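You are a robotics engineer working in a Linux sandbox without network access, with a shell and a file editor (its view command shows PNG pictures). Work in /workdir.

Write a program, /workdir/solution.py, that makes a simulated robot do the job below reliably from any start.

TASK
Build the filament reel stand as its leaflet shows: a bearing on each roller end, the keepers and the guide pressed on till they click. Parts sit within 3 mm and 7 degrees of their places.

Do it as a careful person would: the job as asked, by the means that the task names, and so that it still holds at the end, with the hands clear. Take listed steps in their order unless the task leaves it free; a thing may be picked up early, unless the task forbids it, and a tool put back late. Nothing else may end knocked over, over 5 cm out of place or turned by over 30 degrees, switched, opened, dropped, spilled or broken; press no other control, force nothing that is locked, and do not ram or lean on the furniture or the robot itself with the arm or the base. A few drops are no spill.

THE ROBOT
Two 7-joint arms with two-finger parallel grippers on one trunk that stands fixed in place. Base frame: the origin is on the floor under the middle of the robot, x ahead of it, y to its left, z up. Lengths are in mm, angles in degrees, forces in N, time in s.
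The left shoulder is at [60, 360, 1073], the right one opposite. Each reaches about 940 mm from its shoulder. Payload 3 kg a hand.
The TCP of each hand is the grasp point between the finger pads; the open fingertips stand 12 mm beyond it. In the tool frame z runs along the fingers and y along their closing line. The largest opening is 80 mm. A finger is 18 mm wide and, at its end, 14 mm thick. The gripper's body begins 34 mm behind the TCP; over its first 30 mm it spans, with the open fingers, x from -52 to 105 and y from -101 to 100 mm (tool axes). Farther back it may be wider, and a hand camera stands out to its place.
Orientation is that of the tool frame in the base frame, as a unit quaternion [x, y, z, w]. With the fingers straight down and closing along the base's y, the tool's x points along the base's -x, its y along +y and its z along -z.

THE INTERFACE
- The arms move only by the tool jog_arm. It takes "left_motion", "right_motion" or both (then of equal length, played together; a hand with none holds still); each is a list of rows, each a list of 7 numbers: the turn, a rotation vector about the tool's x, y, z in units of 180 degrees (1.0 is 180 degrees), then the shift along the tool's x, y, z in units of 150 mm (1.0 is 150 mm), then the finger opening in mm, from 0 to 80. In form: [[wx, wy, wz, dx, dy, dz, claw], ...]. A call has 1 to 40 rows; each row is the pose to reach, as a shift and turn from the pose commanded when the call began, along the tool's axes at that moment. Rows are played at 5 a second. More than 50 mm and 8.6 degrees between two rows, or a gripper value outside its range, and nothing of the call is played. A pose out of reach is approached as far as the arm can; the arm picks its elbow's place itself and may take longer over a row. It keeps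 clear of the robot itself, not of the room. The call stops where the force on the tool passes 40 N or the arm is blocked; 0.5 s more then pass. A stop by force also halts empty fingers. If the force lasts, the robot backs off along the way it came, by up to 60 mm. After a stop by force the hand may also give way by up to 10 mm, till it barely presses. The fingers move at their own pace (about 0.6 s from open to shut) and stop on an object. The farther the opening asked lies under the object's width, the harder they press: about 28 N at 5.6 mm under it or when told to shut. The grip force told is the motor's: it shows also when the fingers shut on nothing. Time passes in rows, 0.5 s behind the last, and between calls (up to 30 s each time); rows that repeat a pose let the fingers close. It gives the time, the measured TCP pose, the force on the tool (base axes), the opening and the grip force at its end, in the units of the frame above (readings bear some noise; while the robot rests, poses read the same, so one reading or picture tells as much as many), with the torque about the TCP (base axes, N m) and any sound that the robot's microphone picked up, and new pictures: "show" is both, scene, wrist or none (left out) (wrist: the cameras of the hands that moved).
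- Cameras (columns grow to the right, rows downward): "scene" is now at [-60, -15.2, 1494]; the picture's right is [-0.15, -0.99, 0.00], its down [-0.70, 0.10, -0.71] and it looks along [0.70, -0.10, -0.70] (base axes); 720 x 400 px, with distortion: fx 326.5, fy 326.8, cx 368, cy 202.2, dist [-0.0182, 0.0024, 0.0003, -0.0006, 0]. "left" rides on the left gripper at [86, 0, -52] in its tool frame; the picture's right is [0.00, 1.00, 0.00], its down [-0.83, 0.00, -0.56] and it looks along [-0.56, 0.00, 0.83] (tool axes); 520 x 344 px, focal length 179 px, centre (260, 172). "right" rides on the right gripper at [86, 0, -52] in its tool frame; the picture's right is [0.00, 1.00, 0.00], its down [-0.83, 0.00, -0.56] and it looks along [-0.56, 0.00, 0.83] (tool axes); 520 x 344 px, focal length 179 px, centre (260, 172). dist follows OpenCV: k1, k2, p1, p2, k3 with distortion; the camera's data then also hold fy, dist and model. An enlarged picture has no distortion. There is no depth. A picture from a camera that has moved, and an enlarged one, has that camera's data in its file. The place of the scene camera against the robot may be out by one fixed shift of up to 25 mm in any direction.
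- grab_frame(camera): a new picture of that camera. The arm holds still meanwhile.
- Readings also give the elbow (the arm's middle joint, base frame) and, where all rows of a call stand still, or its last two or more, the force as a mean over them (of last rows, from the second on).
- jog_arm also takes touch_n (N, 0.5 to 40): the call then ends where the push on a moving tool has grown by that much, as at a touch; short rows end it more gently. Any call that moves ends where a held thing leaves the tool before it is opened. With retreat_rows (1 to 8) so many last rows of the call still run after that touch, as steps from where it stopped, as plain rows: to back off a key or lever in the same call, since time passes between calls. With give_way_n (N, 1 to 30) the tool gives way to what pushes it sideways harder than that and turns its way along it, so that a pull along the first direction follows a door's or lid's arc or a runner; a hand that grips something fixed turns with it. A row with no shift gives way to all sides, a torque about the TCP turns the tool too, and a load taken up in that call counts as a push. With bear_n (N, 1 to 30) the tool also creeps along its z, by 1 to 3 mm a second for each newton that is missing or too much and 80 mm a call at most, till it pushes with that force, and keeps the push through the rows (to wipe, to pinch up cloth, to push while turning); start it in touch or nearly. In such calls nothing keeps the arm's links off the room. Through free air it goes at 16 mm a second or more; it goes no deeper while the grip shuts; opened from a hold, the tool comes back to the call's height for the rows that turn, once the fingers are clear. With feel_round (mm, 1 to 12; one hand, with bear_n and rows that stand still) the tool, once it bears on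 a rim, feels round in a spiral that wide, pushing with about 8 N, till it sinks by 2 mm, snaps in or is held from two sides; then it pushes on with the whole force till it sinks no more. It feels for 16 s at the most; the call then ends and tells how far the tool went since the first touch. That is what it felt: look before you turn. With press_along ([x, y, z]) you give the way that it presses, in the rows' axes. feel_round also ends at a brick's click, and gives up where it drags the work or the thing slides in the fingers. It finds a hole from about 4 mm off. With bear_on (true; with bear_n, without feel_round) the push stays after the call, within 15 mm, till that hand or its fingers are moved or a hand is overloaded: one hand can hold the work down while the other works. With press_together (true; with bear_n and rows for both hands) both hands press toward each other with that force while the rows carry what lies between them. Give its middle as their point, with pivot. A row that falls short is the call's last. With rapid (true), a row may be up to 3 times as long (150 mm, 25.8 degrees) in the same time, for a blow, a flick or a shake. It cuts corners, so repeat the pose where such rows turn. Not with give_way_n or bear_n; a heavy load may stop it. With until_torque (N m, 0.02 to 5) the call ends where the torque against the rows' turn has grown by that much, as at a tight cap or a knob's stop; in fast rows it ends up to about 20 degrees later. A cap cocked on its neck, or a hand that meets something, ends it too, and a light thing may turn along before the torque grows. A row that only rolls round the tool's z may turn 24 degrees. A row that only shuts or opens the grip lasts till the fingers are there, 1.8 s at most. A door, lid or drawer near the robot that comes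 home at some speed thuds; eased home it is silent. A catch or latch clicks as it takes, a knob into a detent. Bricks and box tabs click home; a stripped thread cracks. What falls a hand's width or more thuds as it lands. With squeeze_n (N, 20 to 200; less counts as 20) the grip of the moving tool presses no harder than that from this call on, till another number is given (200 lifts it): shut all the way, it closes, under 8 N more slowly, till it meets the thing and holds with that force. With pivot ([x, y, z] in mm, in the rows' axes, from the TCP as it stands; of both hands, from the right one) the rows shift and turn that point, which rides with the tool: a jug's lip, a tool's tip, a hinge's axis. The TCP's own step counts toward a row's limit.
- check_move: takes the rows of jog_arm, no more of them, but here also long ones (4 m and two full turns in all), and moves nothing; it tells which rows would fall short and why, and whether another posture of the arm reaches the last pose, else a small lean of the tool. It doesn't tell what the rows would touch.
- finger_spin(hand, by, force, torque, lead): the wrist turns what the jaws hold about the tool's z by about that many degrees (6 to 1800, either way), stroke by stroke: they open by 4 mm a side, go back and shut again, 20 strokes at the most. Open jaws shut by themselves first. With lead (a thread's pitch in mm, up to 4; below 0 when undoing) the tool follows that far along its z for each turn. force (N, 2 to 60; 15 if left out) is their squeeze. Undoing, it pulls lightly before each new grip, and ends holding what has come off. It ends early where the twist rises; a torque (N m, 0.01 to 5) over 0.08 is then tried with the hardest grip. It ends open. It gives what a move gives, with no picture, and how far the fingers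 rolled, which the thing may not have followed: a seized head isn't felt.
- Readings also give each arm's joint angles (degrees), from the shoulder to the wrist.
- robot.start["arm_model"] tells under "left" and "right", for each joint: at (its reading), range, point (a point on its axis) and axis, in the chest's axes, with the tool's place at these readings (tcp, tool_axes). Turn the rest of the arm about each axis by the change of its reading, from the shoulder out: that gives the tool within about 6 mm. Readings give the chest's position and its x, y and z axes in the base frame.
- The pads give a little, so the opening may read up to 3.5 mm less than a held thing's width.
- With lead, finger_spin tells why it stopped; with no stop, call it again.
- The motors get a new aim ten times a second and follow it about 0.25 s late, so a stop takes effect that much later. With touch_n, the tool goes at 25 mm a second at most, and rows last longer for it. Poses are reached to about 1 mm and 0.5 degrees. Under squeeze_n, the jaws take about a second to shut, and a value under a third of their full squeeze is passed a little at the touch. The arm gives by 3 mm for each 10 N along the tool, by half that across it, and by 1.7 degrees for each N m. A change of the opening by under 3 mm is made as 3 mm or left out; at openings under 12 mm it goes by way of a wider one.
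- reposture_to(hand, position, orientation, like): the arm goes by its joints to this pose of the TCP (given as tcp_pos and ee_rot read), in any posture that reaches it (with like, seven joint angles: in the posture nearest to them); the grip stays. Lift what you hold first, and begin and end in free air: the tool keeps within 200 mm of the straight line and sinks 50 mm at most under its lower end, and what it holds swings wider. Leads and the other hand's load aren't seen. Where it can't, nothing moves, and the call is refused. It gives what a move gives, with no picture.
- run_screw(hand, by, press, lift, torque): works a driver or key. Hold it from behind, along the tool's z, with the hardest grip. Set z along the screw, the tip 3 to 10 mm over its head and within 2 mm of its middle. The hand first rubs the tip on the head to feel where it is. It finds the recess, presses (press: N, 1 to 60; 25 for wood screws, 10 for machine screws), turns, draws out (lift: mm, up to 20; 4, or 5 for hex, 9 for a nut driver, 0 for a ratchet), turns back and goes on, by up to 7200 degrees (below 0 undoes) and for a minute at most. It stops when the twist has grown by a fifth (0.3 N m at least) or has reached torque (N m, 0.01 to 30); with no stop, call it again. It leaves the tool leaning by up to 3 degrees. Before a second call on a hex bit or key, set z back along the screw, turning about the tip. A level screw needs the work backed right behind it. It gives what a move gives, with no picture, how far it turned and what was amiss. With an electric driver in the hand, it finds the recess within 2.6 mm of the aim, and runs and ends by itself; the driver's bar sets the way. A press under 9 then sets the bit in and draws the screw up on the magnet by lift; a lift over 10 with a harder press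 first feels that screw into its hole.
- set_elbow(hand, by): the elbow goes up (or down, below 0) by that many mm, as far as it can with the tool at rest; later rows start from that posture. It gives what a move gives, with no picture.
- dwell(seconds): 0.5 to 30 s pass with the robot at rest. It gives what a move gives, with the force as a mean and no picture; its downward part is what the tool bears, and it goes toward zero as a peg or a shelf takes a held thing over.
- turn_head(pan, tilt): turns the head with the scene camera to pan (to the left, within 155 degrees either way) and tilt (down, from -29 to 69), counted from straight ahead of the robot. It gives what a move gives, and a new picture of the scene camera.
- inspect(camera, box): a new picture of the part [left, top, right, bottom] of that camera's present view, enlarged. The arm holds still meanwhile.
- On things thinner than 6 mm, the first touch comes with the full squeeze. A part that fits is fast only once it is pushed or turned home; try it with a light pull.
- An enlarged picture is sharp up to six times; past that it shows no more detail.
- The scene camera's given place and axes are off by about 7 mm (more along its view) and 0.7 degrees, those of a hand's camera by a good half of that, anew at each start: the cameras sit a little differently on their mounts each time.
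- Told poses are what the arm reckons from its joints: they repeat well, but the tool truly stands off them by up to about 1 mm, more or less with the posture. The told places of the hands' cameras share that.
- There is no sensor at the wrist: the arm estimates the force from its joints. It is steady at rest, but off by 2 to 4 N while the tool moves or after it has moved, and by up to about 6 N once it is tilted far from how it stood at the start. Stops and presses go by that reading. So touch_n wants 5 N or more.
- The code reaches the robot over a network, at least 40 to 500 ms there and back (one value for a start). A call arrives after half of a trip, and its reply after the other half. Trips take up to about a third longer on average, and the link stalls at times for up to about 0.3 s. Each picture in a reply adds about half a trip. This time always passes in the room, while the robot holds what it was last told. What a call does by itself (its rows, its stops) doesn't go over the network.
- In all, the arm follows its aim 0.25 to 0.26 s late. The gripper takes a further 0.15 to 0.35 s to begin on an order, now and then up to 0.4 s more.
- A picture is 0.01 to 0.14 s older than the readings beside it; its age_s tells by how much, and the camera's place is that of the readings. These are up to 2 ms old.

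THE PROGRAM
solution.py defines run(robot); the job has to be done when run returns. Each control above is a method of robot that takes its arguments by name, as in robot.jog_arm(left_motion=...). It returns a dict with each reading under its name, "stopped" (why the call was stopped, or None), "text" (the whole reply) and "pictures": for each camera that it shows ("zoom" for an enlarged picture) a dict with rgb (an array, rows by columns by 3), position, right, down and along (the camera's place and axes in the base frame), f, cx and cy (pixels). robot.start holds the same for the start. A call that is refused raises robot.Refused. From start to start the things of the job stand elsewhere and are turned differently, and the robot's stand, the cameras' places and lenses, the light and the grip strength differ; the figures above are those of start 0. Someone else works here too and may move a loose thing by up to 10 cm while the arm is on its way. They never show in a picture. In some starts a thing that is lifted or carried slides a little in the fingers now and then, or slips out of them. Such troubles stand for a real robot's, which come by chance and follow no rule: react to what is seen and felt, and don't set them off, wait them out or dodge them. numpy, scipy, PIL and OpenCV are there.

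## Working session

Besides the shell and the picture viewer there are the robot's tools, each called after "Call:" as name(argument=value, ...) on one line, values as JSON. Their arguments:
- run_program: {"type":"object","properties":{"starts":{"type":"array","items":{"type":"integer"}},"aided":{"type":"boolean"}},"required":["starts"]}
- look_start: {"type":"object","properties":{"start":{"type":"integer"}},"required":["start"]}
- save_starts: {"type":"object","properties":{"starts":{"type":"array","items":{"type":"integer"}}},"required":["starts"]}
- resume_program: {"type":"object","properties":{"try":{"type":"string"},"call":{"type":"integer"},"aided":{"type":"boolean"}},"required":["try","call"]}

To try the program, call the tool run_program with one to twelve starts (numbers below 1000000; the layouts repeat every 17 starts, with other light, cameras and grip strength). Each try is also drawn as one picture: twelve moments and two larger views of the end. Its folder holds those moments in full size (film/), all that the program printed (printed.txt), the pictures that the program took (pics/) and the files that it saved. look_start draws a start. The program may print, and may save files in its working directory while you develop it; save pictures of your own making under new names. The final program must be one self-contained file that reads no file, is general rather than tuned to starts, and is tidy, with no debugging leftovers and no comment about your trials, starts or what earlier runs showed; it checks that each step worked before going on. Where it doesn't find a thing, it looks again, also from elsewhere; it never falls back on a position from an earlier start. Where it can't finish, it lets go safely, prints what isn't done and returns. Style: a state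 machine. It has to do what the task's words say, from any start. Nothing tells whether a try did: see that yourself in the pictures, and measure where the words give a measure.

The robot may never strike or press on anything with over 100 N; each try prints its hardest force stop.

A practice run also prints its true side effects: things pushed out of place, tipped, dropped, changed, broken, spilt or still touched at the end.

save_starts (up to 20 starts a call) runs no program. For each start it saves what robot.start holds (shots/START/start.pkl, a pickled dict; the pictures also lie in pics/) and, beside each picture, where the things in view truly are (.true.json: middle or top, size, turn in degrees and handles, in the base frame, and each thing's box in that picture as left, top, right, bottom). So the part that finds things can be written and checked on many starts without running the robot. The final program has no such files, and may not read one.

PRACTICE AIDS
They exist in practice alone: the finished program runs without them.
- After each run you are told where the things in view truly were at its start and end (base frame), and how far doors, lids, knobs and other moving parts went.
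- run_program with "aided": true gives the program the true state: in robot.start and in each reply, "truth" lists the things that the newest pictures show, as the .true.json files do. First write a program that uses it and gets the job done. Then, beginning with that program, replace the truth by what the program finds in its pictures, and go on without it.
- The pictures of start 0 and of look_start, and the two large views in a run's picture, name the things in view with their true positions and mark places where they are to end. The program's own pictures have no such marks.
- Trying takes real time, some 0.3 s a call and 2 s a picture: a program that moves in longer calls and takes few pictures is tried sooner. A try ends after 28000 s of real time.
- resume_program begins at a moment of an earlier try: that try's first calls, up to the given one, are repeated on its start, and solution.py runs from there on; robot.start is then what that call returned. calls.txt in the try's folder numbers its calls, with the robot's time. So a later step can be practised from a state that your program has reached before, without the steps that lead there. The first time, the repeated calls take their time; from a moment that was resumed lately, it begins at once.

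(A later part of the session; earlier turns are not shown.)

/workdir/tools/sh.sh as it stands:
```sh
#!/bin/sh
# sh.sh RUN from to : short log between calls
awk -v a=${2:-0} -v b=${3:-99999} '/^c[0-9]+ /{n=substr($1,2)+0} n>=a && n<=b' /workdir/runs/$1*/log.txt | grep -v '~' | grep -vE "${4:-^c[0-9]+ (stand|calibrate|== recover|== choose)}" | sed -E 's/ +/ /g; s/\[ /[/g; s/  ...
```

```bash
cd /workdir; for r in 152 158 159 160; do echo == $r; tools/sh.sh 050_start$r 0 99999 '^c[0-9]+ (stand|calibrate|== recover|== choose|== survey|spot bearing 0|locate|felt|load|pin|miss|sits|closed|== fit|touch|pressed)' | tail -11 | cut -c1-110; done
```

```text
== 152
c347 spot bearing 1.77 0.83 [726 -202 743] [-0.01 0.01 1. ]
c347 == take bearing right at[724. -205. 758.] lean50 cost5.3 seat[-55. 50.4 33.6] t677
c378 == drag cheek right at[719. -127. 783.] lean0 cost0.0 to[698. -204. 740. 0. 0. 180.] t736
!! Setback: no bearing is found that can be fitted
c403 spot bearing 1.56 0.75 [607 -26.29 750] [-0.99 -0.1 -0.01]
!! Setback: no bearing is found that can be fitted
c412 spot bearing 1.63 0.79 [607 -26.35 751] [-1. -0.06 0.01]
!! Setback: no bearing is found that can be fitted
c422 spot bearing 1.6 0.78 [607 -26.85 751] [-1. 0.08 0.01]
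c422 == finish t839
!! Not done, still to be fitted: 1 x bearing, 2 x keeper, 1 x post, 1 x guide
== 158
c565 spot bearing 1.01 0.3 [629 20.2 754 ] [-0.94 0.01 0.33]
c607 forgets post 0.5
c616 spot post 1.59 0.72 [827 -123 765] [0.01 -0. 1. ]
c621 forgets bearing 0.56
!! Setback: no bearing is found that can be fitted
c631 spot bearing 1.5 0.68 [658 -239 751] [-1. 0.06 0.05]
c684 forgets post 0.65
c693 spot post 1.49 0.64 [826 -123 766] [-0.02 -0. 1. ]
c698 forgets bearing 0.54
c698 == finish t997
!! Not done, still to be fitted: 2 x bearing, 2 x keeper, 1 x post, 1 x guide
== 159
!! Setback: no bearing is found that can be fitted
c318 spot bearing 1.72 0.8 [941 -156 742] [-0.01 -0. 1. ]
c327 spot bearing 1.48 0.69 [633 -22.04 751] [-1. -0.04 0. ]
!! Setback: no bearing is found that can be fitted
c337 spot bearing 1.55 0.72 [632 -20.47 751] [-1. -0.06 0.01]
c341 spot bearing 1.0 0.2 [613 45.67 750] [-1. 0.02 0. ]
c349 spot bearing 1.01 0.27 [582 102 748] [-0.99 0.01 -0.14]
c353 spot bearing 1.0 0.31 [638 127 748] [-1. -0.06 0.03]
c357 spot bearing 1.76 0.84 [941 -156 743] [-0.01 -0. 1. ]
c357 == finish t642
!! Not done, still to be fitted: 2 x bearing, 2 x keeper, 1 x post, 1 x guide
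== 160
c398 spot bearing 1.06 0.31 [647 188 750] [-0.98 -0.01 -0.18]
!! Setback: no bearing is found that can be fitted
c446 spot bearing 1.03 0.33 [638 126 751 ] [-0.41 -0.35 0.85]
c450 spot bearing 1.06 0.32 [589 198 749] [-0.35 -0.05 0.93]
c456 spot bearing 1.06 0.32 [645 188 751] [-1. -0.01 -0.08]
!! Setback: no bearing is found that can be fitted
c504 spot bearing 1.04 0.32 [579 130 750] [-1. 0.08 -0. ]
c508 spot bearing 1.05 0.35 [635 123 754] [-0.83 0.06 0.56]
c516 spot bearing 1.04 0.31 [643 190 749] [-0.34 0.13 0.93]
c544 == finish t830
!! Not done, still to be fitted: 1 x bearing, 2 x keeper, 1 x post, 1 x guide
```

```bash
cd /workdir && ls && wc -l src/* && cat src/c_parts.py
```

```text
__pycache__
exp
pics
runs
shots
solution.py
src
start0
tools
view
   109 src/a_math.py
   181 src/b_shape.py
   260 src/c_parts.py
   239 src/d_view.py
    73 src/e_kin.py
   204 src/f_hand.py
   160 src/g_room.py
   268 src/h_find.py
   524 src/i_plan.py
   228 src/j_work.py
   251 src/k_main.py
  2497 total


# ---------------------------------------------------------------- the parts of the kit

TABLE = 740.0
WORKPLACE = np.array([670.0, -110.0, TABLE])
PAD_CORNER = np.array([-8.5, 0.0, 11.3])


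def base_shape():
    """On its feet, the middle of the plate at the origin, the socket's tab toward +x."""
    def rounded(x, y, radius, quarters):
        signs = [(-1, -1), (1, -1), (1, 1), (-1, 1)]
        return [point for q in quarters
                for point in arc(signs[q][0] * (x - radius), signs[q][1] * (y - radius), radius,
                                 180 + 90 * q, 270 + 90 * q, 5)]

    def well(x, y, top):
        return loft([rectangle(x + wider, y + wider, z) for wider, z in
                     [(3.4, 7.9), (3.4, top), (1.3, top), (0, top - 3), (0, 7.92)]])

    outline = (rounded(88.1, 62.1, 6, (0, 1)) + [(88.1, -19)] + rounded(122, 19, 6, (1, 2))
               + [(88.1, 19)] + rounded(88.1, 62.1, 6, (2, 3)))
    faces = plate([outline, rounded(62.1, 24, 10, range(4))[::-1]], 2.3, 7.9)
    for y in (-48, 48):
        faces += placed(shift(y=y), well(80.5, 6.27, 17))
    return Shape(faces + placed(shift(106), well(7.36, 7.36, 22)))


def cheek_shape():
    """Upright, with the bearing pockets toward +y."""
    def outline(half_width, height):
        points = [(-80, 0.1), (80, 0.1), (80, 39.9)]
        for x in (55, -55):
            points += [(x + half_width + 1.9, 39.9), (x + half_width, 36.9)]
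            points += arc(x, height, half_width / np.cos(np.radians(15)), -15, -165, 6)
            points += [(x - half_width, 36.9), (x - half_width - 1.9, 39.9)]
        return points + [(-80, 39.9)]

    faces = slab(outline(6.27, 25.9), -5.95, -2.46) + slab(outline(11.26, 25.6), -2.45, 5.95)
    for x in (-22, 22):
        faces += placed(shift(x), lathe([(2.97, 39.9), (2.97, 45.75), (2, 47)], 16))
    return Shape(faces)


def roller_shape():
    half = [(14.05, 37), (17, 39.1), (17, 41.05), (5.7, 41.05), (5.7, 46.4), (3.9, 46.4),
            (3.9, 52.5), (2.75, 54)]
    return Shape(lathe([(radius, -z) for radius, z in half[::-1]] + half, 24))


def bearing_shape():
    half = [(10.9, 3.4), (9.5, 3.4), (9.5, 3.2), (6.15, 3.2), (6.15, 3.4), (4.15, 3.4)]
    lower = [(radius, -z) for radius, z in half[::-1]]
    return Shape(lathe(lower + half + lower[:1], 32, (False, False)))


def keeper_shape():
    """The underside between its holes at the origin, the tabs toward +y."""
    holes = [arc(x, 0, 3.28, 360, 0, 17)[:-1] for x in (-22, 22)]
    faces = plate([[(-80, -6), (80, -6), (80, 9.27), (-80, 9.27)], *holes], 0, 8.5)
    for x in (-55, 55):
        faces += block((x - 12.1, x + 12.1), (6.4, 9.27), (-7.1, -0.01))
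    return Shape(faces)


def post_shape():
    return Shape(loft([rectangle(half, half, z) for half, z in
                       [(7, 0), (7, 45.9), (4.05, 45.9), (4.05, 51.2), (3.1, 54)]]))


def guide_shape():
    """Upright, with the eyelet along x."""
    body = placed(turn(z=90), slab([(-9, 0), (9, 0)] + arc(0, 18.8, 9, 0, 180, 13), -9, 9))
    return Shape(body + placed(shift(z=19.2) @ turn(y=90), lathe([(3.55, -9.9), (3.55, 9.9)], 16)))


def roller_board_shape():
    faces = block((-130, 130), (-68, 68), (0, 10))
    for x, y in itertools.product((-105, -50), (-32, 32)):
        faces += placed(shift(x, y), lathe([(7, 10), (7, 18), (3.7, 18), (3.7, 24)], 12))
    for x, y in itertools.product((37, 87), (-35, 35)):
        faces += block((x - 4, x + 4), (y - 20, y + 20), (10, 24))
    return Shape(faces)


def keeper_board_shape():
    faces = block((-88, 88), (-42, 42), (0, 10))
    for x, y in itertools.product((-36, 36), (-24, 24)):
        faces += block((x - 5, x + 5), (y - 6, y + 6), (10, 20.5))
    return Shape(faces)


@dataclass(eq=False)
class Grasp:
    """The tool's pose in a part's frame, and the ways in which closing fingers may tip the part.

    Not every grasp that moves a part can also seat it.
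    """
    pose: np.ndarray
    width: float
    cost: float
    tips: tuple = ()
    seats: bool = True
    on_edges: bool = False
    by_corner: bool = False


def fan(frame, width, tilts, cost=0.0, depth=None, **traits):
    """Grasps that close along the frame's y and lean about it, away from its z.

    The TCP lies on the frame's origin; with a depth, the fingertips end that far under it instead.
    """
    grasps = []
    for tilt in tilts:
        tool = DOWN @ turn(y=tilt)
        if depth is not None:
            tool = shift(z=-depth - apply(tool, [(-8.8, 0, 12), (8.8, 0, 12)])[:, 2].min()) @ tool
        grasps.append(Grasp(frame @ tool, width, cost + abs(tilt) / 30, **traits))
    return grasps


def corner_fan(height, width, tilts):
    """Leaning grasps with the lower corners of the pads at this height; the first is the best."""
    return [Grasp(shift(z=height) @ DOWN @ turn(y=tilt) @ shift(*-PAD_CORNER), width,
                  abs(tilt - tilts[0]) / 5, by_corner=True) for tilt in tilts]


@dataclass(eq=False)
class Kind:
    """A sort of part.

    twins: the turns that leave it looking the same; stances: the turns in which it can be stood on
    the table, the usual one first; tumbles: further turns in which it may come to lie; perch: the
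    height of its origin on its board; entry: how deep it goes home; press: the force this takes.
    """
    name: str
    shape: Shape
    colour: str = ""
    twins: list = field(default_factory=lambda: [turn()])
    stances: list = field(default_factory=lambda: [turn()])
    tumbles: list = field(default_factory=list)
    grasps: list = field(default_factory=list)
    perch: float = 0.0
    entry: float = 0.0
    press: float = 0.0
    clicks: bool = False

    @property
    def is_round(self):
        return len(self.twins) > 4

    @property
    def size(self):
        return self.shape.high - self.shape.low

    def lying(self, pose, floor=TABLE):
        return shift(z=floor - apply(pose, self.shape.vertices)[:, 2].min()) @ pose


HALF_TURNS = [turn(), turn(z=180)]
QUARTER_TURNS = [turn(z=z) for z in range(0, 360, 90)]
ALL_ROUND = [turn(z=z) @ turn(x=x) for x in (0, 180) for z in range(0, 360, 15)]
UPRIGHT_OR_ON_END = [turn(), turn(y=90), turn(y=-90)]
ROLLED = [turn(x=x) for x in range(30, 360, 30)]
CORNER_BITE = 2.4
SEAL = circles([9.47, 6.13], 3.3)
PIN_TIP = circles([2.75], 3.6)

BASE = Kind("base", base_shape(), "plain")
CHEEK = Kind("cheek", cheek_shape(), "blue", stances=UPRIGHT_OR_ON_END, tumbles=ROLLED,
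             entry=9, press=10)
ROLLER = Kind("roller", roller_shape(), "plain", ALL_ROUND, [turn(y=90)], [turn(y=70)],
              perch=30, entry=30)
BEARING = Kind("bearing", bearing_shape(), "plain", ALL_ROUND, [turn(), turn(y=30)],
               [turn(y=y) for y in (30, 60, 90)], perch=21.5)
KEEPER = Kind("keeper", keeper_shape(), "orange", stances=UPRIGHT_OR_ON_END, tumbles=ROLLED,
              perch=20.5, entry=7.1, press=30, clicks=True)
POST = Kind("post", post_shape(), "blue", QUARTER_TURNS, entry=14, press=10,
            tumbles=[turn(y=y) for y in (90, 65, 115)])
GUIDE = Kind("guide", guide_shape(), "orange", HALF_TURNS, entry=8, press=26, clicks=True,
             tumbles=[turn(x=90), turn(y=87), turn(x=55), turn(y=55)])
ROLLER_BOARD = Kind("roller board", roller_board_shape())
KEEPER_BOARD = Kind("keeper board", keeper_board_shape())

# Grasps for parts that stand as usual.
LEANS = (0, 10, -10, 20, -20, 30, -30, 40, 50)
TIPS = tuple(shift(z=35) @ turn(x=x) @ shift(z=-35) for x in (10, -10, 17, -17, 24, -24))
for half_turn in HALF_TURNS:
    for along in (0, -34, 34):
        CHEEK.grasps += fan(shift(along, 0, 35) @ half_turn, 12, LEANS, abs(along) / 20, tips=TIPS)
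    for across in (-48, 48):
        BASE.grasps += fan(shift(0, across, 17) @ half_turn, 19.3, LEANS, 1, depth=6.5)
    for along in (0, -12, 12):
        KEEPER.grasps += fan(shift(along, 1.6, 8.5) @ half_turn, 15.3, LEANS, abs(along) / 6, 5.7)
for along, above in itertools.product((0, -18, 18), (3, 7.5)):
    ROLLER.grasps += fan(turn(y=-90) @ shift(along, 0, above), 28, LEANS,
                         abs(along) / 9 + above - 3)
POST.grasps += fan(shift(z=41), 14, LEANS + (60,))
GUIDE.grasps += fan(shift(z=14), 18, LEANS, depth=11.5)
GUIDE.grasps += fan(shift(z=14) @ turn(z=90), 18.5, LEANS, 1.5, depth=11.5)
BEARING.grasps += corner_fan(3.5 - CORNER_BITE, 22, (55, 50, 60))

# Grasps for parts that have tumbled, stand on end, or are turned awkwardly.
for half_turn in HALF_TURNS:
    for roll, along, depth in itertools.product((90, -90), (0, 35, -35, 73), (3.5, 0.5)):
        CHEEK.grasps += fan(shift(z=20) @ turn(x=roll) @ half_turn @ shift(along), 40, LEANS,
                            abs(along) / 40 + 3.5 - depth, depth, seats=False)
    for roll, width, depth in ((0, 15.3, 2), (180, 15.3, 2), (90, 8.5, 4), (-90, 8.5, 4),
                               (-30, 17.5, 4.5)):
        for along in (0, 32, -32):
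            KEEPER.grasps += fan(shift(0, 1.6, 4.25) @ turn(x=roll) @ half_turn @ shift(along),
                                 width, LEANS, 1 + abs(along) / 40, depth, on_edges=roll == -30,
                                 seats=roll == -30 and not along)
    CHEEK.grasps += fan(half_turn @ shift(72, 0, 31), 12, (45, 55), seats=False)
    KEEPER.grasps += fan(shift(y=1.6) @ half_turn @ shift(70), 15.3, (42, 50), depth=2, seats=False)
for twist in (20, -20, 45):
    POST.grasps += fan(shift(z=41) @ turn(z=twist), 19, LEANS + (60,), 1,
                       seats=False, on_edges=True)
    for quarter_turn in QUARTER_TURNS[:2]:
        GUIDE.grasps += fan(shift(z=14) @ quarter_turn @ turn(z=twist), 24, LEANS, 1, depth=9,
                            seats=False, on_edges=True)
for lean, half_turn in itertools.product(LEANS, HALF_TURNS):
    toward_top = bool(lean * half_turn[0, 0] >= 30)
    POST.grasps += fan(shift(z=39) @ turn(y=-90) @ half_turn, 14, [lean], 1, 4.5, seats=toward_top)
    POST.grasps += fan(shift(z=27) @ turn(x=90) @ half_turn, 54, [lean], 4, 4.5, seats=False)
    for quarter_turn, width in zip(QUARTER_TURNS, (18, 19)):
        GUIDE.grasps += fan(shift(z=14) @ quarter_turn @ turn(y=-90) @ half_turn, width, [lean],
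                            1, 6.5, seats=toward_top)
for depth in (1.6, -0.6):
    BEARING.grasps += fan(turn(), 22, LEANS, 1.6 - depth, depth, seats=False)

# Grasps by which one end of the stand can be raised.
TAB_GRASPS = [grasp for half_turn in HALF_TURNS
              for grasp in fan(shift(110, 0, 22) @ half_turn, 21.5, LEANS, depth=8, seats=False)]
BASE.grasps += TAB_GRASPS

# Where the shut fingertips can bear: on top of a part, and on the face of a seated bearing.
TOP = Kind("top", None, twins=[turn(z=z) for z in range(0, 360, 30)],
           grasps=fan(turn(), 0, (0, 25, -25, 40, 50, 57), depth=0))
FACE = Kind("face", None, twins=QUARTER_TURNS, grasps=corner_fan(3.5, 0, (75, 82, 65, 55)))

# The leaflet's steps: a kind of part, and its places in the base's frame.
STEPS = [
    (CHEEK, [side @ shift(0, 48, 8) for side in HALF_TURNS]),
    (ROLLER, [shift(x, 0, 33.6) @ turn(z=90) @ turn(y=90) for x in (-55, 55)]),
    (BEARING, [side @ shift(x, 50.4, 33.6) @ turn(z=90) @ turn(y=90)
               for side in HALF_TURNS for x in (-55, 55)]),
    (KEEPER, [side @ shift(0, 48, 48) for side in HALF_TURNS]),
    (POST, [shift(106, 0, 8)]),
    (GUIDE, [shift(106, 0, 54)]),
]
COUNTS = {BASE: 1, **{kind: len(seats) for kind, seats in STEPS}}

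# Where the boards carry their parts.
PERCHES = {
    ROLLER_BOARD: {BEARING: [(x, y) for x in (-105, -50) for y in (-32, 32)],
                   ROLLER: [(62, -35), (62, 35)]},
    KEEPER_BOARD: {KEEPER: [(0, -24), (0, 24)]},
}
```

```bash
cd /workdir && cat src/i_plan.py
```

```text
# ---------------------------------------------------------------- planning grasps and paths

SPARE_OPENING = 11
BASE_RIM = BASE.shape.cloud[BASE.shape.cloud[:, 2] < 3][::2]
RAISED = shift(-82) @ turn(y=-13) @ shift(82)
SIGHT_LINE = np.linspace((80, 0, -48), (15, 0, -4), 14)
PULLS = (20, 30, 50, 70, 90, 120, 150, 190)
DETOURS = [(0, 0), (35, 0), (50, 0.3), (90, 0.6), (130, 0.9)]


def box_gaps(points, boxes):
    """The distance from each point to each (low, high) box."""
    outside = np.abs(points[:, None] - np.mean(boxes, 1)) - np.ptp(boxes, axis=1) / 2
    return length(np.maximum(outside, 0))


@functools.cache
def spares_palm(kind, grasp):
    return box_gaps(apply(inverse(grasp.pose), kind.shape.cloud), PALM).min() > 1


class Obstacles:
    """Some things and the fixed surroundings. Gaps to them are told less a safety margin."""

    def __init__(self, room, things, with_leaflet=True):
        self.room, self.wall = room, room.right - 22
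        self.points = np.vstack([room.leaflet] * with_leaflet + [thing.cloud for thing in things])
        self.tree = cKDTree(self.points, balanced_tree=False)
        self.plan_view = cKDTree(self.points[:, :2], balanced_tree=False)

    def gap(self, points, radius=0.0):
        nearest = self.tree.query(points, distance_upper_bound=radius + 40)[0].min()
        return min(nearest, points[:, 1].min() - self.wall, points[:, 2].min() - TABLE) - radius

    def clearance(self, points, margin):
        """The room round these points, seen from above; none within a margin of the table's rim."""
        if not self.room.on_table(points, margin).all():
            return -1.0
        return min(40.0, self.plan_view.query(points[:, :2], distance_upper_bound=40)[0].min())

    def hand_gap(self, tool, opening, must_see=False):
        """The room round the hand, and round the camera's line of sight to the fingertips."""
        boxes = np.vstack([finger_boxes(opening), PALM])
        margins = np.r_[[1.0] * 6, [3.5] * len(PALM)]
        middles, halves = boxes.mean(1), np.ptp(boxes, axis=1) / 2
        lowest = (apply(tool, middles) - halves @ np.abs(tool[:3, :3]).T).min(0)
        gap = min(lowest[1] - self.wall - 5, 4 * (lowest[2] - TABLE - 0.8), 30)
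        if must_see:
            gap = min(gap, self.gap(apply(tool, SIGHT_LINE), 8))
        if gap < 0:
            return gap
        local = apply(inverse(tool), self.points)
        local = local[(np.abs(local - (26, 0, -74)) < (110, 133, 116)).all(1)]
        return (box_gaps(local, boxes) - margins).min(initial=gap)

    def arm_gap(self, chain, joints):
        tool, points, axes = chain.forward(joints)
        balls = [points[i] + side * axes[i] for i in (3, 5) for side in (-65, 0, 65)]
        balls += [(points[3] + points[5]) / 2, apply(tool, (0, 0, -205))]
        return self.gap(np.array(balls), 68)


def surroundings(room, but=None):
    """The obstacles that do not belong to the stand."""
    return Obstacles(room, [thing for thing in room.others(but) if thing.seat is None])


@dataclass
class Reach:
    """A way to have the tool on a part: grip is its pose there, taken from this twin's grasp."""
    twin: np.ndarray
    grip: np.ndarray
    joints: np.ndarray
    cost: float


@dataclass
class Plan:
    """A part goes to its seat or to a spot on the table, or it is slid along a path."""
    hand: Hand
    thing: Thing
    grasp: Grasp
    pick: Reach
    place: Reach = None
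    seat: np.ndarray = None
    spot: np.ndarray = None
    path: list = None

    @property
    def tool(self):
        return self.thing.pose @ self.pick.grip

    @property
    def cost(self):
        cost = self.grasp.cost + self.pick.cost
        if self.place:
            cost += self.place.cost + np.abs(self.place.joints - self.pick.joints)[:6].max() / 120
        return cost


def posture_for(hand, tool, obstacles):
    """The easiest joints for a pose of the tool, and their cost."""
    best = None, np.inf
    for swivel in (0, -25, 25, -50, 50):
        if abs(swivel) / 50 >= best[1]:
            break
        joints = hand.chain.solve(tool, swivel)
        slack = hand.chain.slack(joints)
        if slack > 5 and (gap := obstacles.arm_gap(hand.chain, joints)) > 0:
            cost = abs(swivel) / 50 + max(0, 16 - slack) / 4 + max(0, 25 - gap) / 10
            best = min(best, (joints, cost), key=lambda option: option[1])
    return best


def points_down(tool, grasp):
    return tool[2, 2] < -0.3 and abs(tool[2, 1]) < (0.1 if grasp.by_corner else 0.52)


def best_reach(hand, obstacles, kind, pose, grasp, tips=(), offsets=((0, 0, 0),)):
    """The easiest way to a part at this pose that is free at all the offsets, or None."""
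    options, best = [], None
    for twin, (tipped, tip) in itertools.product(kind.twins, enumerate([turn(), *tips])):
        tool = pose @ twin @ tip @ grasp.pose
        if points_down(tool, grasp):
            cost = 7 * abs(tool[2, 1]) + angle_between(tool[:3, 2], -UP) / 30 + 0.7 * bool(tipped)
            options.append((cost, twin, tool))
    for cost, twin, tool in sorted(options, key=lambda option: option[0]):
        if best and cost > best.cost - 0.2:
            break
        gap = min(obstacles.hand_gap(shift(*offset) @ tool, grasp.width + SPARE_OPENING,
                                     must_see=kind is BEARING and grasp.seats)
                  for offset in offsets)
        cost += max(0, 5 - gap) / 3
        if gap > 0 and not (best and cost > best.cost):
            joints, strain = posture_for(hand, tool, obstacles)
            if cost + strain < (best.cost if best else np.inf):
                best = Reach(twin, inverse(pose) @ tool, joints, cost + strain)
    return best


def picks(room, hands, things, seating=True):
    """All ways to pick up one of these things, the easiest first."""
    plans = []
    for thing in things:
        obstacles, kind = Obstacles(room, room.others(thing)), thing.kind
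        grasps = [grasp for grasp in kind.grasps if spares_palm(kind, grasp)
                  and (grasp.seats or not seating)
                  and (abs(thing.pose[2, 2]) > 0.985 or not grasp.by_corner)]
        for hand, grasp in itertools.product(hands, grasps):
            pick = best_reach(hand, obstacles, kind, thing.pose, grasp, grasp.tips,
                              offsets=(0 * UP, 20 * UP))
            if pick:
                pick.cost += room.failures[grasp] + room.failures[hand, kind]
                plans.append(Plan(hand, thing, grasp, pick))
    return sorted(plans, key=lambda plan: plan.cost)


def as_held(hand):
    """The pick that the hand has already made."""
    grasp = replace(hand.load.grasp, pose=inverse(hand.load.hold))
    return Plan(hand, hand.load.thing, grasp, Reach(turn(), grasp.pose, hand.joints, 0.0))


def run_up(kind, seat):
    """The offsets from a seat at which the hand has to be free: bearings come from the side."""
    return [out * seat[:3, 2] for out in ((9, 18, 27) if kind is BEARING else (0,))]


def plan_seating(room, options, seats):
    """The easiest way from one of these picks straight to a seat; of cheeks, the awkward one's."""
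    best = {}
    for thing in dict.fromkeys(plan.thing for plan in options):
        obstacles = Obstacles(room, room.others(thing))
        for plan, seat in itertools.product([p for p in options if p.thing is thing], seats):
            if thing in best and plan.cost > best[thing].cost:
                break
            pose = room.base.pose @ seat
            place = best_reach(plan.hand, obstacles, thing.kind, pose, plan.grasp,
                               offsets=run_up(thing.kind, pose))
            whole = replace(plan, place=place, seat=seat)
            if place and whole.cost <= best.get(thing, whole).cost:
                best[thing] = whole
    choose = max if options and options[0].thing.kind is CHEEK else min
    return choose(best.values(), key=lambda plan: plan.cost, default=None)


def free_spots(obstacles, kind, stance):
    """Poses in which a part can stand on the table, each with its cost, the best first."""
    rated, places = [], level(np.mgrid[550:830:20, -420:280:25].reshape(2, -1).T, 0)
    for yaw in [0] if kind.is_round and stance[2, 2] > 0.99 else range(0, 360, 30):
        pose = kind.lying(turn(z=yaw) @ stance @ shift(*-kind.shape.middle))
        outline = apply(pose, kind.shape.cloud)
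        outline = outline[np.unique(outline[:, :2] // 10, axis=0, return_index=True)[1]]
        clearances = np.array([obstacles.clearance(outline + place, 25) for place in places])
        costs = length((places - WORKPLACE) * (1, 0.5, 0)) / 60 + (40 - clearances) / 7
        costs[clearances < 9] = np.inf
        while costs.min() < np.inf:
            best = places[costs.argmin()]
            rated.append((costs.min(), shift(*best) @ pose))
            costs[length(places - best) < 45] = np.inf
    return sorted(rated, key=lambda pair: pair[0])


def set_downs(room, options, stance, rise=0.0):
    """Ways to stand the part of these picks in this stance on a free spot, or so far above it."""
    kind, obstacles = options[0].thing.kind, Obstacles(room, room.others(options[0].thing))
    options = [plan for plan in options if any(
        points_down(stance @ twin @ plan.grasp.pose, plan.grasp) for twin in kind.twins)]
    options.sort(key=lambda plan: plan.cost + 6 * (stance @ plan.grasp.pose)[2, 2])
    spots = free_spots(obstacles, kind, stance) if options else []
    for plan, (cost, spot) in itertools.product(options[:10], spots[:60]):
        spot = shift(z=rise) @ spot
        if place := best_reach(plan.hand, obstacles, kind, spot, plan.grasp):
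            yield replace(plan, place=replace(place, cost=place.cost + cost), spot=spot)


def imagined(room, thing, pose):
    """A copy of the room with the thing at this pose, and the thing's copy."""
    room, moved = copy.copy(room), Thing(thing.kind, pose)
    room.things = room.others(thing) + [moved]
    return room, moved


def plan_set_down(room, hands, options, must_serve=False):
    """A way to bring a picked part to a free spot: in its usual stance, on end, or as it lies.

    The best spots are those that serve: from them the part can go straight to a seat.
    The next best are those where it can at least be taken with a grasp that seats it.
    """
    def rating(plan):
        then, moved = imagined(room, plan.thing, plan.spot)
        repicks = picks(then, hands, [moved])
        onward = plan_seating(then, repicks, room.free_seats(moved.kind))
        return not onward, not repicks, plan.cost + (onward or next(iter(repicks), plan)).cost

    for thing in dict.fromkeys(plan.thing for plan in options):
        own, stances = [plan for plan in options if plan.thing is thing], thing.kind.stances
        for group in (stances[:1], stances[1:], [turn(*turn_of(thing.pose))]):
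            plans = [plan for stance in group
                     for plan in itertools.islice(set_downs(room, own, stance), 30)]
            plans.sort(key=lambda plan: plan.cost)
            plan = min(plans[:30 if thing.kind.is_round else 16], key=rating, default=None)
            if plan and not (must_serve and rating(plan)[0]):
                return plan
    return None


def plan_release(room, hands, hand):
    """A way to set down what a hand holds; if need be as it hangs from upright fingers."""
    held, hold = [as_held(hand)], hand.load.hold
    hanging = turn(*turn_of(DOWN @ hold))
    rise = max(0, TABLE + 15 - (hand.load.thing.kind.lying(hanging) @ inverse(hold))[2, 3])
    return plan_set_down(room, hands, held) or next(set_downs(room, held, hanging, rise), None)


def can_follow(plan, tools, obstacles):
    """Whether the arm can take the tool through these poses from its pick."""
    joints, chain, opening = plan.pick.joints, plan.hand.chain, plan.grasp.width + SPARE_OPENING
    for tool in tools:
        joints = chain.follow(tool, joints)
        if (chain.slack(joints) < 5 or obstacles.hand_gap(tool, opening) < 1
                or obstacles.arm_gap(chain, joints) < 2):
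            return False
    return True


def touches(hands, obstacles, thing):
    """All ways to have the shut fingertips on a part's top, along it or near its front."""
    cloud, middle, plans = thing.cloud, thing.middle, []
    points = [(middle + along * thing.kind.size[0] * thing.pose[:3, 0], 3 * abs(along))
              for along in (0, -0.2, 0.2, -0.45, 0.45)]
    for point, cost in points + [(cloud[cloud[:, 0].argmin()], 3)]:
        top = shift(*point[:2], cloud[length((cloud - point)[:, :2]) < 12, 2].max())
        for hand, grasp in itertools.product(hands, TOP.grasps):
            if pick := best_reach(hand, obstacles, TOP, top, grasp):
                pick.grip, pick.cost = inverse(thing.pose) @ top @ pick.grip, pick.cost + cost
                plans.append(Plan(hand, thing, grasp, pick))
    return sorted(plans, key=lambda plan: plan.cost)


def free_pulls(hands, obstacles, thing, least):
    """The level shifts that keep a part this far from other things, the most promising first."""
    cloud, pulls = thing.cloud, []
    for angle in range(0, 360, 15):
        for distance in range(10, 200, 10):
            pull = apply(turn(z=angle), (distance, 0, 0))
            if obstacles.tree.query(cloud[::2] + pull)[0].min() < least:
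                break
            stretch = min(length((thing.middle + pull - hand.chain.shoulder)[:2]) for hand in hands)
            if distance in PULLS and (clearance := obstacles.clearance(cloud[::3] + pull, 10)) > 0:
                pulls.append((max(0, stretch - 750) / 4 - min(clearance, 24) + distance / 10, pull))
    return [pull for _, pull in sorted(pulls, key=lambda pair: pair[0])]


def plan_rake(room, hands, thing):
    """A way to slide a part to where it can be picked up, with the fingertips on its top."""
    obstacles = Obstacles(room, room.others(thing))
    least = min(3.0, obstacles.tree.query(thing.cloud)[0].min()) - 0.5
    plans = touches(hands, obstacles, thing)
    for pull in free_pulls(hands, obstacles, thing, least) if plans else []:
        path = line(thing.pose, shift(*pull) @ thing.pose, 15)
        then, moved = imagined(room, thing, between(thing.pose, path[-1], 0.85))
        if least < 2 or picks(then, hands, [moved], seating=False):
            for plan in plans:
                if can_follow(plan, path @ plan.pick.grip, obstacles):
                    return replace(plan, path=path)
    return None


def sliding_paths(start, end):
    """Level paths in short steps: straight there, shifting first, and turning first."""
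    step = step_between(start, end)
    for corners in ([], [nudged(start, step * (1, 1, 1, 0, 0, 0))],
                    [nudged(start, step * (0, 0, 0, 1, 1, 1))]):
        stops = [start, *corners, end]
        yield [pose for a, b in zip(stops, stops[1:]) for pose in line(a, b, 8, 4)]


def raised_paths(start, end, part):
    """Paths on which the stand, raised by its tab, passes over a part in its window."""
    def is_clear(pose):
        x, y, z = apply(inverse(pose @ RAISED), part.cloud).T
        return ((z < 0) | (x < -92) | (np.abs(y) > 66)).all()

    backed = next(filter(is_clear, [start @ shift(-back) for back in range(0, 100, 8)]), start)
    for path in sliding_paths(backed, end):
        if all(map(is_clear, path)):
            yield (line(start, start @ RAISED, 8, 1.5)
                   + [pose @ RAISED for pose in line(start, backed, 8) + path]
                   + line(end @ RAISED, end, 8, 1))


def handles_of(room, hands, raising):
    """The ways to take hold of the stand: by its tab to raise it, else by its topmost parts."""
    if raising:
        return [plan for plan in picks(room, hands, [room.base], False) if plan.grasp in TAB_GRASPS]
    topmost = next(parts for kind in (KEEPER, CHEEK, BASE)
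                   if (parts := [part for part in room.stand if part.kind is kind]))
    return [plan for plan in picks(room, hands, topmost) if abs(plan.tool[2, 1]) < 0.1][:45]


def plan_drag(room, hands, merit, enough, over=None):
    """A way to slide the stand to the nearest pose of enough merit, or else of the most."""
    start, around = levelled(room.base.pose, TABLE), surroundings(room)
    beside, handles = surroundings(room, over), handles_of(room, hands, raising=bool(over))

    def clearance(pose):
        return beside.clearance(apply(pose, BASE_RIM), -10)

    goals = [shift(x, y, TABLE) @ turn(z=yaw) for x in range(588, 790, 22)
             for y in range(-330, 140, 18) for yaw in range(0, 360, 15)]
    goals.sort(key=lambda goal: np.dot(apart(start, goal), (0.01, 0.006)) + 2 * abs(goal[1, 0])
               + length(place_of(goal) - WORKPLACE) / 100)
    least, best, most = min(7, clearance(start) - 1), None, merit(start)
    for goal in goals:
        if most < enough and clearance(goal) > 12 and (count := merit(goal)) > most:
            paths = raised_paths(start, goal, over) if over else sliding_paths(start, goal)
            paths = [path for path in paths if min(map(clearance, path)) > least]
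            for path, plan in itertools.product(paths, handles):
                if can_follow(plan, path[::-2][::-1] @ plan.thing.seat @ plan.pick.grip, around):
                    best, most = replace(plan, path=path), count
                    break
    return best


def plan_drag_into_reach(room, hands, options, seats):
    """A way to slide the stand to where these picks reach as many of the seats as can be."""
    start, around = room.base.pose, surroundings(room)
    own = Obstacles(room, room.stand, with_leaflet=False)

    def ways_to(seat):
        for plan in options:
            offsets, opening = run_up(plan.thing.kind, seat), plan.grasp.width + SPARE_OPENING
            for tool in seat @ np.array(plan.thing.kind.twins) @ plan.grasp.pose:
                tools = [shift(*offset) @ tool for offset in offsets]
                if points_down(tool, plan.grasp) and own.hand_gap(start @ tools[0], opening) > 0:
                    yield plan.hand, [tool, *tools]

    def seats_in_reach(pose):
        return sum(any(all(around.hand_gap(pose @ tool, 40, must_see) > 4 for tool in tools)
                       and posture_for(hand, pose @ tools[0], around)[1] < 2
                       for hand, tools in ways) for ways in approaches)

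    approaches, must_see = [list(ways_to(seat)) for seat in seats], options[0].thing.kind is BEARING
    return plan_drag(room, hands, seats_in_reach, sum(map(bool, approaches)))


def distance_from(part, step):
    """A merit for poses of the stand: by how many steps it keeps off this part."""
    near = cKDTree(part.cloud)
    return lambda pose: near.query(apply(pose, BASE_RIM))[0].min() // step


def plan_uncover(room, hands, part):
    """A way to get the stand off a part in its window, or first to where it can be raised."""
    by_tab = [Plan(hand, room.base, grasp, None) for hand in hands for grasp in TAB_GRASPS]
    return (plan_drag(room, hands, distance_from(part, 22), 2, over=part)
            or plan_drag(room, hands, lambda pose: abs(heading(pose[:3, 0])) // 44, 3)
            or plan_drag_into_reach(room, hands, by_tab, [turn()]))


def is_idle(plan):
    """Whether a set-down would leave the part much as it lies."""
    return cKDTree(plan.thing.cloud).query(Thing(plan.thing.kind, plan.spot).cloud)[0].max() < 12


def plans_for(room, hands, parts, seats):
    """Plans that get one of these parts on toward a seat, the most direct first; some are None."""
    options = picks(room, hands, parts)
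    yield plan_seating(room, options, seats)
    any_options = picks(room, hands, parts, seating=False)
    if options and not parts[0].kind.is_round:
        yield plan_set_down(room, hands, any_options, must_serve=True)
    if options:
        yield plan_drag_into_reach(room, hands, options[:8], seats)
    if (plan := plan_set_down(room, hands, any_options)) and not is_idle(plan):
        yield plan
    for part in parts:
        if room.is_in_window(part):
            yield plan_uncover(room, hands, part)
        if not any(plan.thing is part for plan in any_options):
            yield plan_rake(room, hands, part)
        if not room.is_in_window(part):
            yield plan_drag(room, hands, distance_from(part, 35), 3)


def guarding_way(room, plan, tool):
    """The way back from a let-go bearing that is half in its pocket.

    Where there is room, one finger steadies the cheek until the other stands before the bearing.
    """
    out = (room.base.pose @ plan.seat)[:3, 2]
    inward = -np.sign(plan.seat[0, 3]) * room.base.pose[:3, 0]
    pivot = shift(*apply(tool, PAD_CORNER) + 26 * inward)
    swung = pivot @ turn(*6 * np.cross(out, inward)) @ inverse(pivot) @ tool
    aside, back = shift(*7 * inward), shift(*3.8 * out) @ tool
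    is_free = can_follow(replace(plan, pick=plan.place), [aside @ swung],
                         surroundings(room, plan.thing))
    return [swung, aside @ swung, aside @ back] if is_free else [back]


def plan_push(room, hands, bearing):
    """A way to have the shut fingertips before a seated bearing's face, or None."""
    obstacles = Obstacles(room, room.things)
    plans = [Plan(hand, bearing, grasp, best_reach(hand, obstacles, FACE, bearing.pose, grasp,
                                                   offsets=run_up(BEARING, bearing.pose)[:2]))
             for hand, grasp in itertools.product(hands, FACE.grasps)]
    return min((plan for plan in plans if plan.pick), key=lambda plan: plan.cost, default=None)


def plan_look(room, hands, points, dice):
    """A hand, and two poses side by side from which its camera sees these points."""
    around, middle = Obstacles(room, room.things), points.mean(0)
    sample, covers = points[::len(points) // 30 + 1], room.covers([Thing(POST, shift(*middle))])
    options = []
    for yaw, lean in itertools.product(range(0, 360, 45), (0, 20, -20)):
        centre = shift(*middle) @ turn(z=yaw) @ DOWN @ turn(y=lean) @ shift(35, 0, -205)
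        stations = [centre @ shift(y=y) for y in (-70, 70)]
        eyes = [place_of(station @ hands[0].mount) for station in stations]
        hidden = sum(Group(covers).hides(eye, sample).mean() for eye in eyes) if covers else 0
        if all(around.hand_gap(tool, 80) > 12 for tool in (centre, *stations)):
            for hand in hands:
                strain = sum(posture_for(hand, station, around)[1] for station in stations)
                cost = strain + 8 * hidden + abs(lean) / 20 + apart(hand.aim, centre)[0] / 400
                options.append((cost + dice.random(), hand, stations))
    cost, hand, stations = min(options, key=lambda option: option[0], default=(np.inf, None, []))
    return hand, stations if cost < np.inf else []


def lifted(room, hand, tool):
    """The tool's pose, raised until the hand and its load are above everything else."""
    load = hand.load
    points = [box_corners(*box) for box in np.vstack([finger_boxes(hand.opening), PALM])]
    if load:
        points.append(apply(load.hold, load.thing.kind.shape.corners))
    tops = [thing.cloud[:, 2].max() + 15 for thing in room.others(load and load.thing)]
    rise = max([TABLE + 80, *tops]) - apply(tool, np.vstack(points))[:, 2].min()
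    return shift(z=max(0, rise)) @ tool


def best_way(room, hand, ends, joints, detours):
    """The poses to swing between instead of these ends, and the posture to swing to."""
    load, chain = hand.load, hand.chain
    obstacles = Obstacles(room, room.others(load and load.thing))

    def gap(joints):
        tool = chain.forward(joints)[0]
        gaps = [obstacles.hand_gap(tool, hand.opening), obstacles.arm_gap(chain, joints)]
        if load:
            gaps.append(obstacles.gap(apply(tool @ load.hold, load.thing.kind.shape.cloud[::3])))
        return min(gaps)

    ways = []
    for rise, inward in detours:
        vias = [shift(*inward * (WORKPLACE - (60, 0, 0) - place_of(end))[:2], rise) @ end
                for end in ends]
        first, last = chain.follow(vias[0], hand.joints), chain.follow_within_range(vias[1], joints)
        if first is not None and chain.slack(last) > 1:
            count = int(np.abs(last - first).max() / 5) + 5
            gaps = [gap(joints) for joints in np.linspace(first, last, count)]
            ways.append((min(gaps), vias, last))
            if min(gaps) > min(16, max(4, gaps[0] - 2), max(4, gaps[-1] - 2)):
                break
    least, vias, last = max(ways, key=lambda way: way[0], default=(0, None, None))
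    if least <= 0:
        raise Setback(f"the {hand.side} arm has no free way")
    return vias, last


def travel(room, hand, target, joints=None):
    """Brings the tool to cruising height above the target, clear of everything on the way."""
    if joints is None:
        joints = posture_for(hand, target, Obstacles(room, room.things))[0]
    if joints is None:
        raise Setback(f"the {hand.side} arm has no posture for its goal")
    for lowest in (0, 2, 4):
        ends = [lifted(room, hand, pose) for pose in (hand.aim, target)]
        vias, last = best_way(room, hand, ends, joints, DETOURS[lowest:])
        hand.through(ends[0], vias[0])
        if np.abs(last - hand.joints).max() < 1.5 or hand.swing(vias[1], last):
            return hand.through(ends[1])
    raise Setback(f"the {hand.side} arm finds no way to its goal")
```

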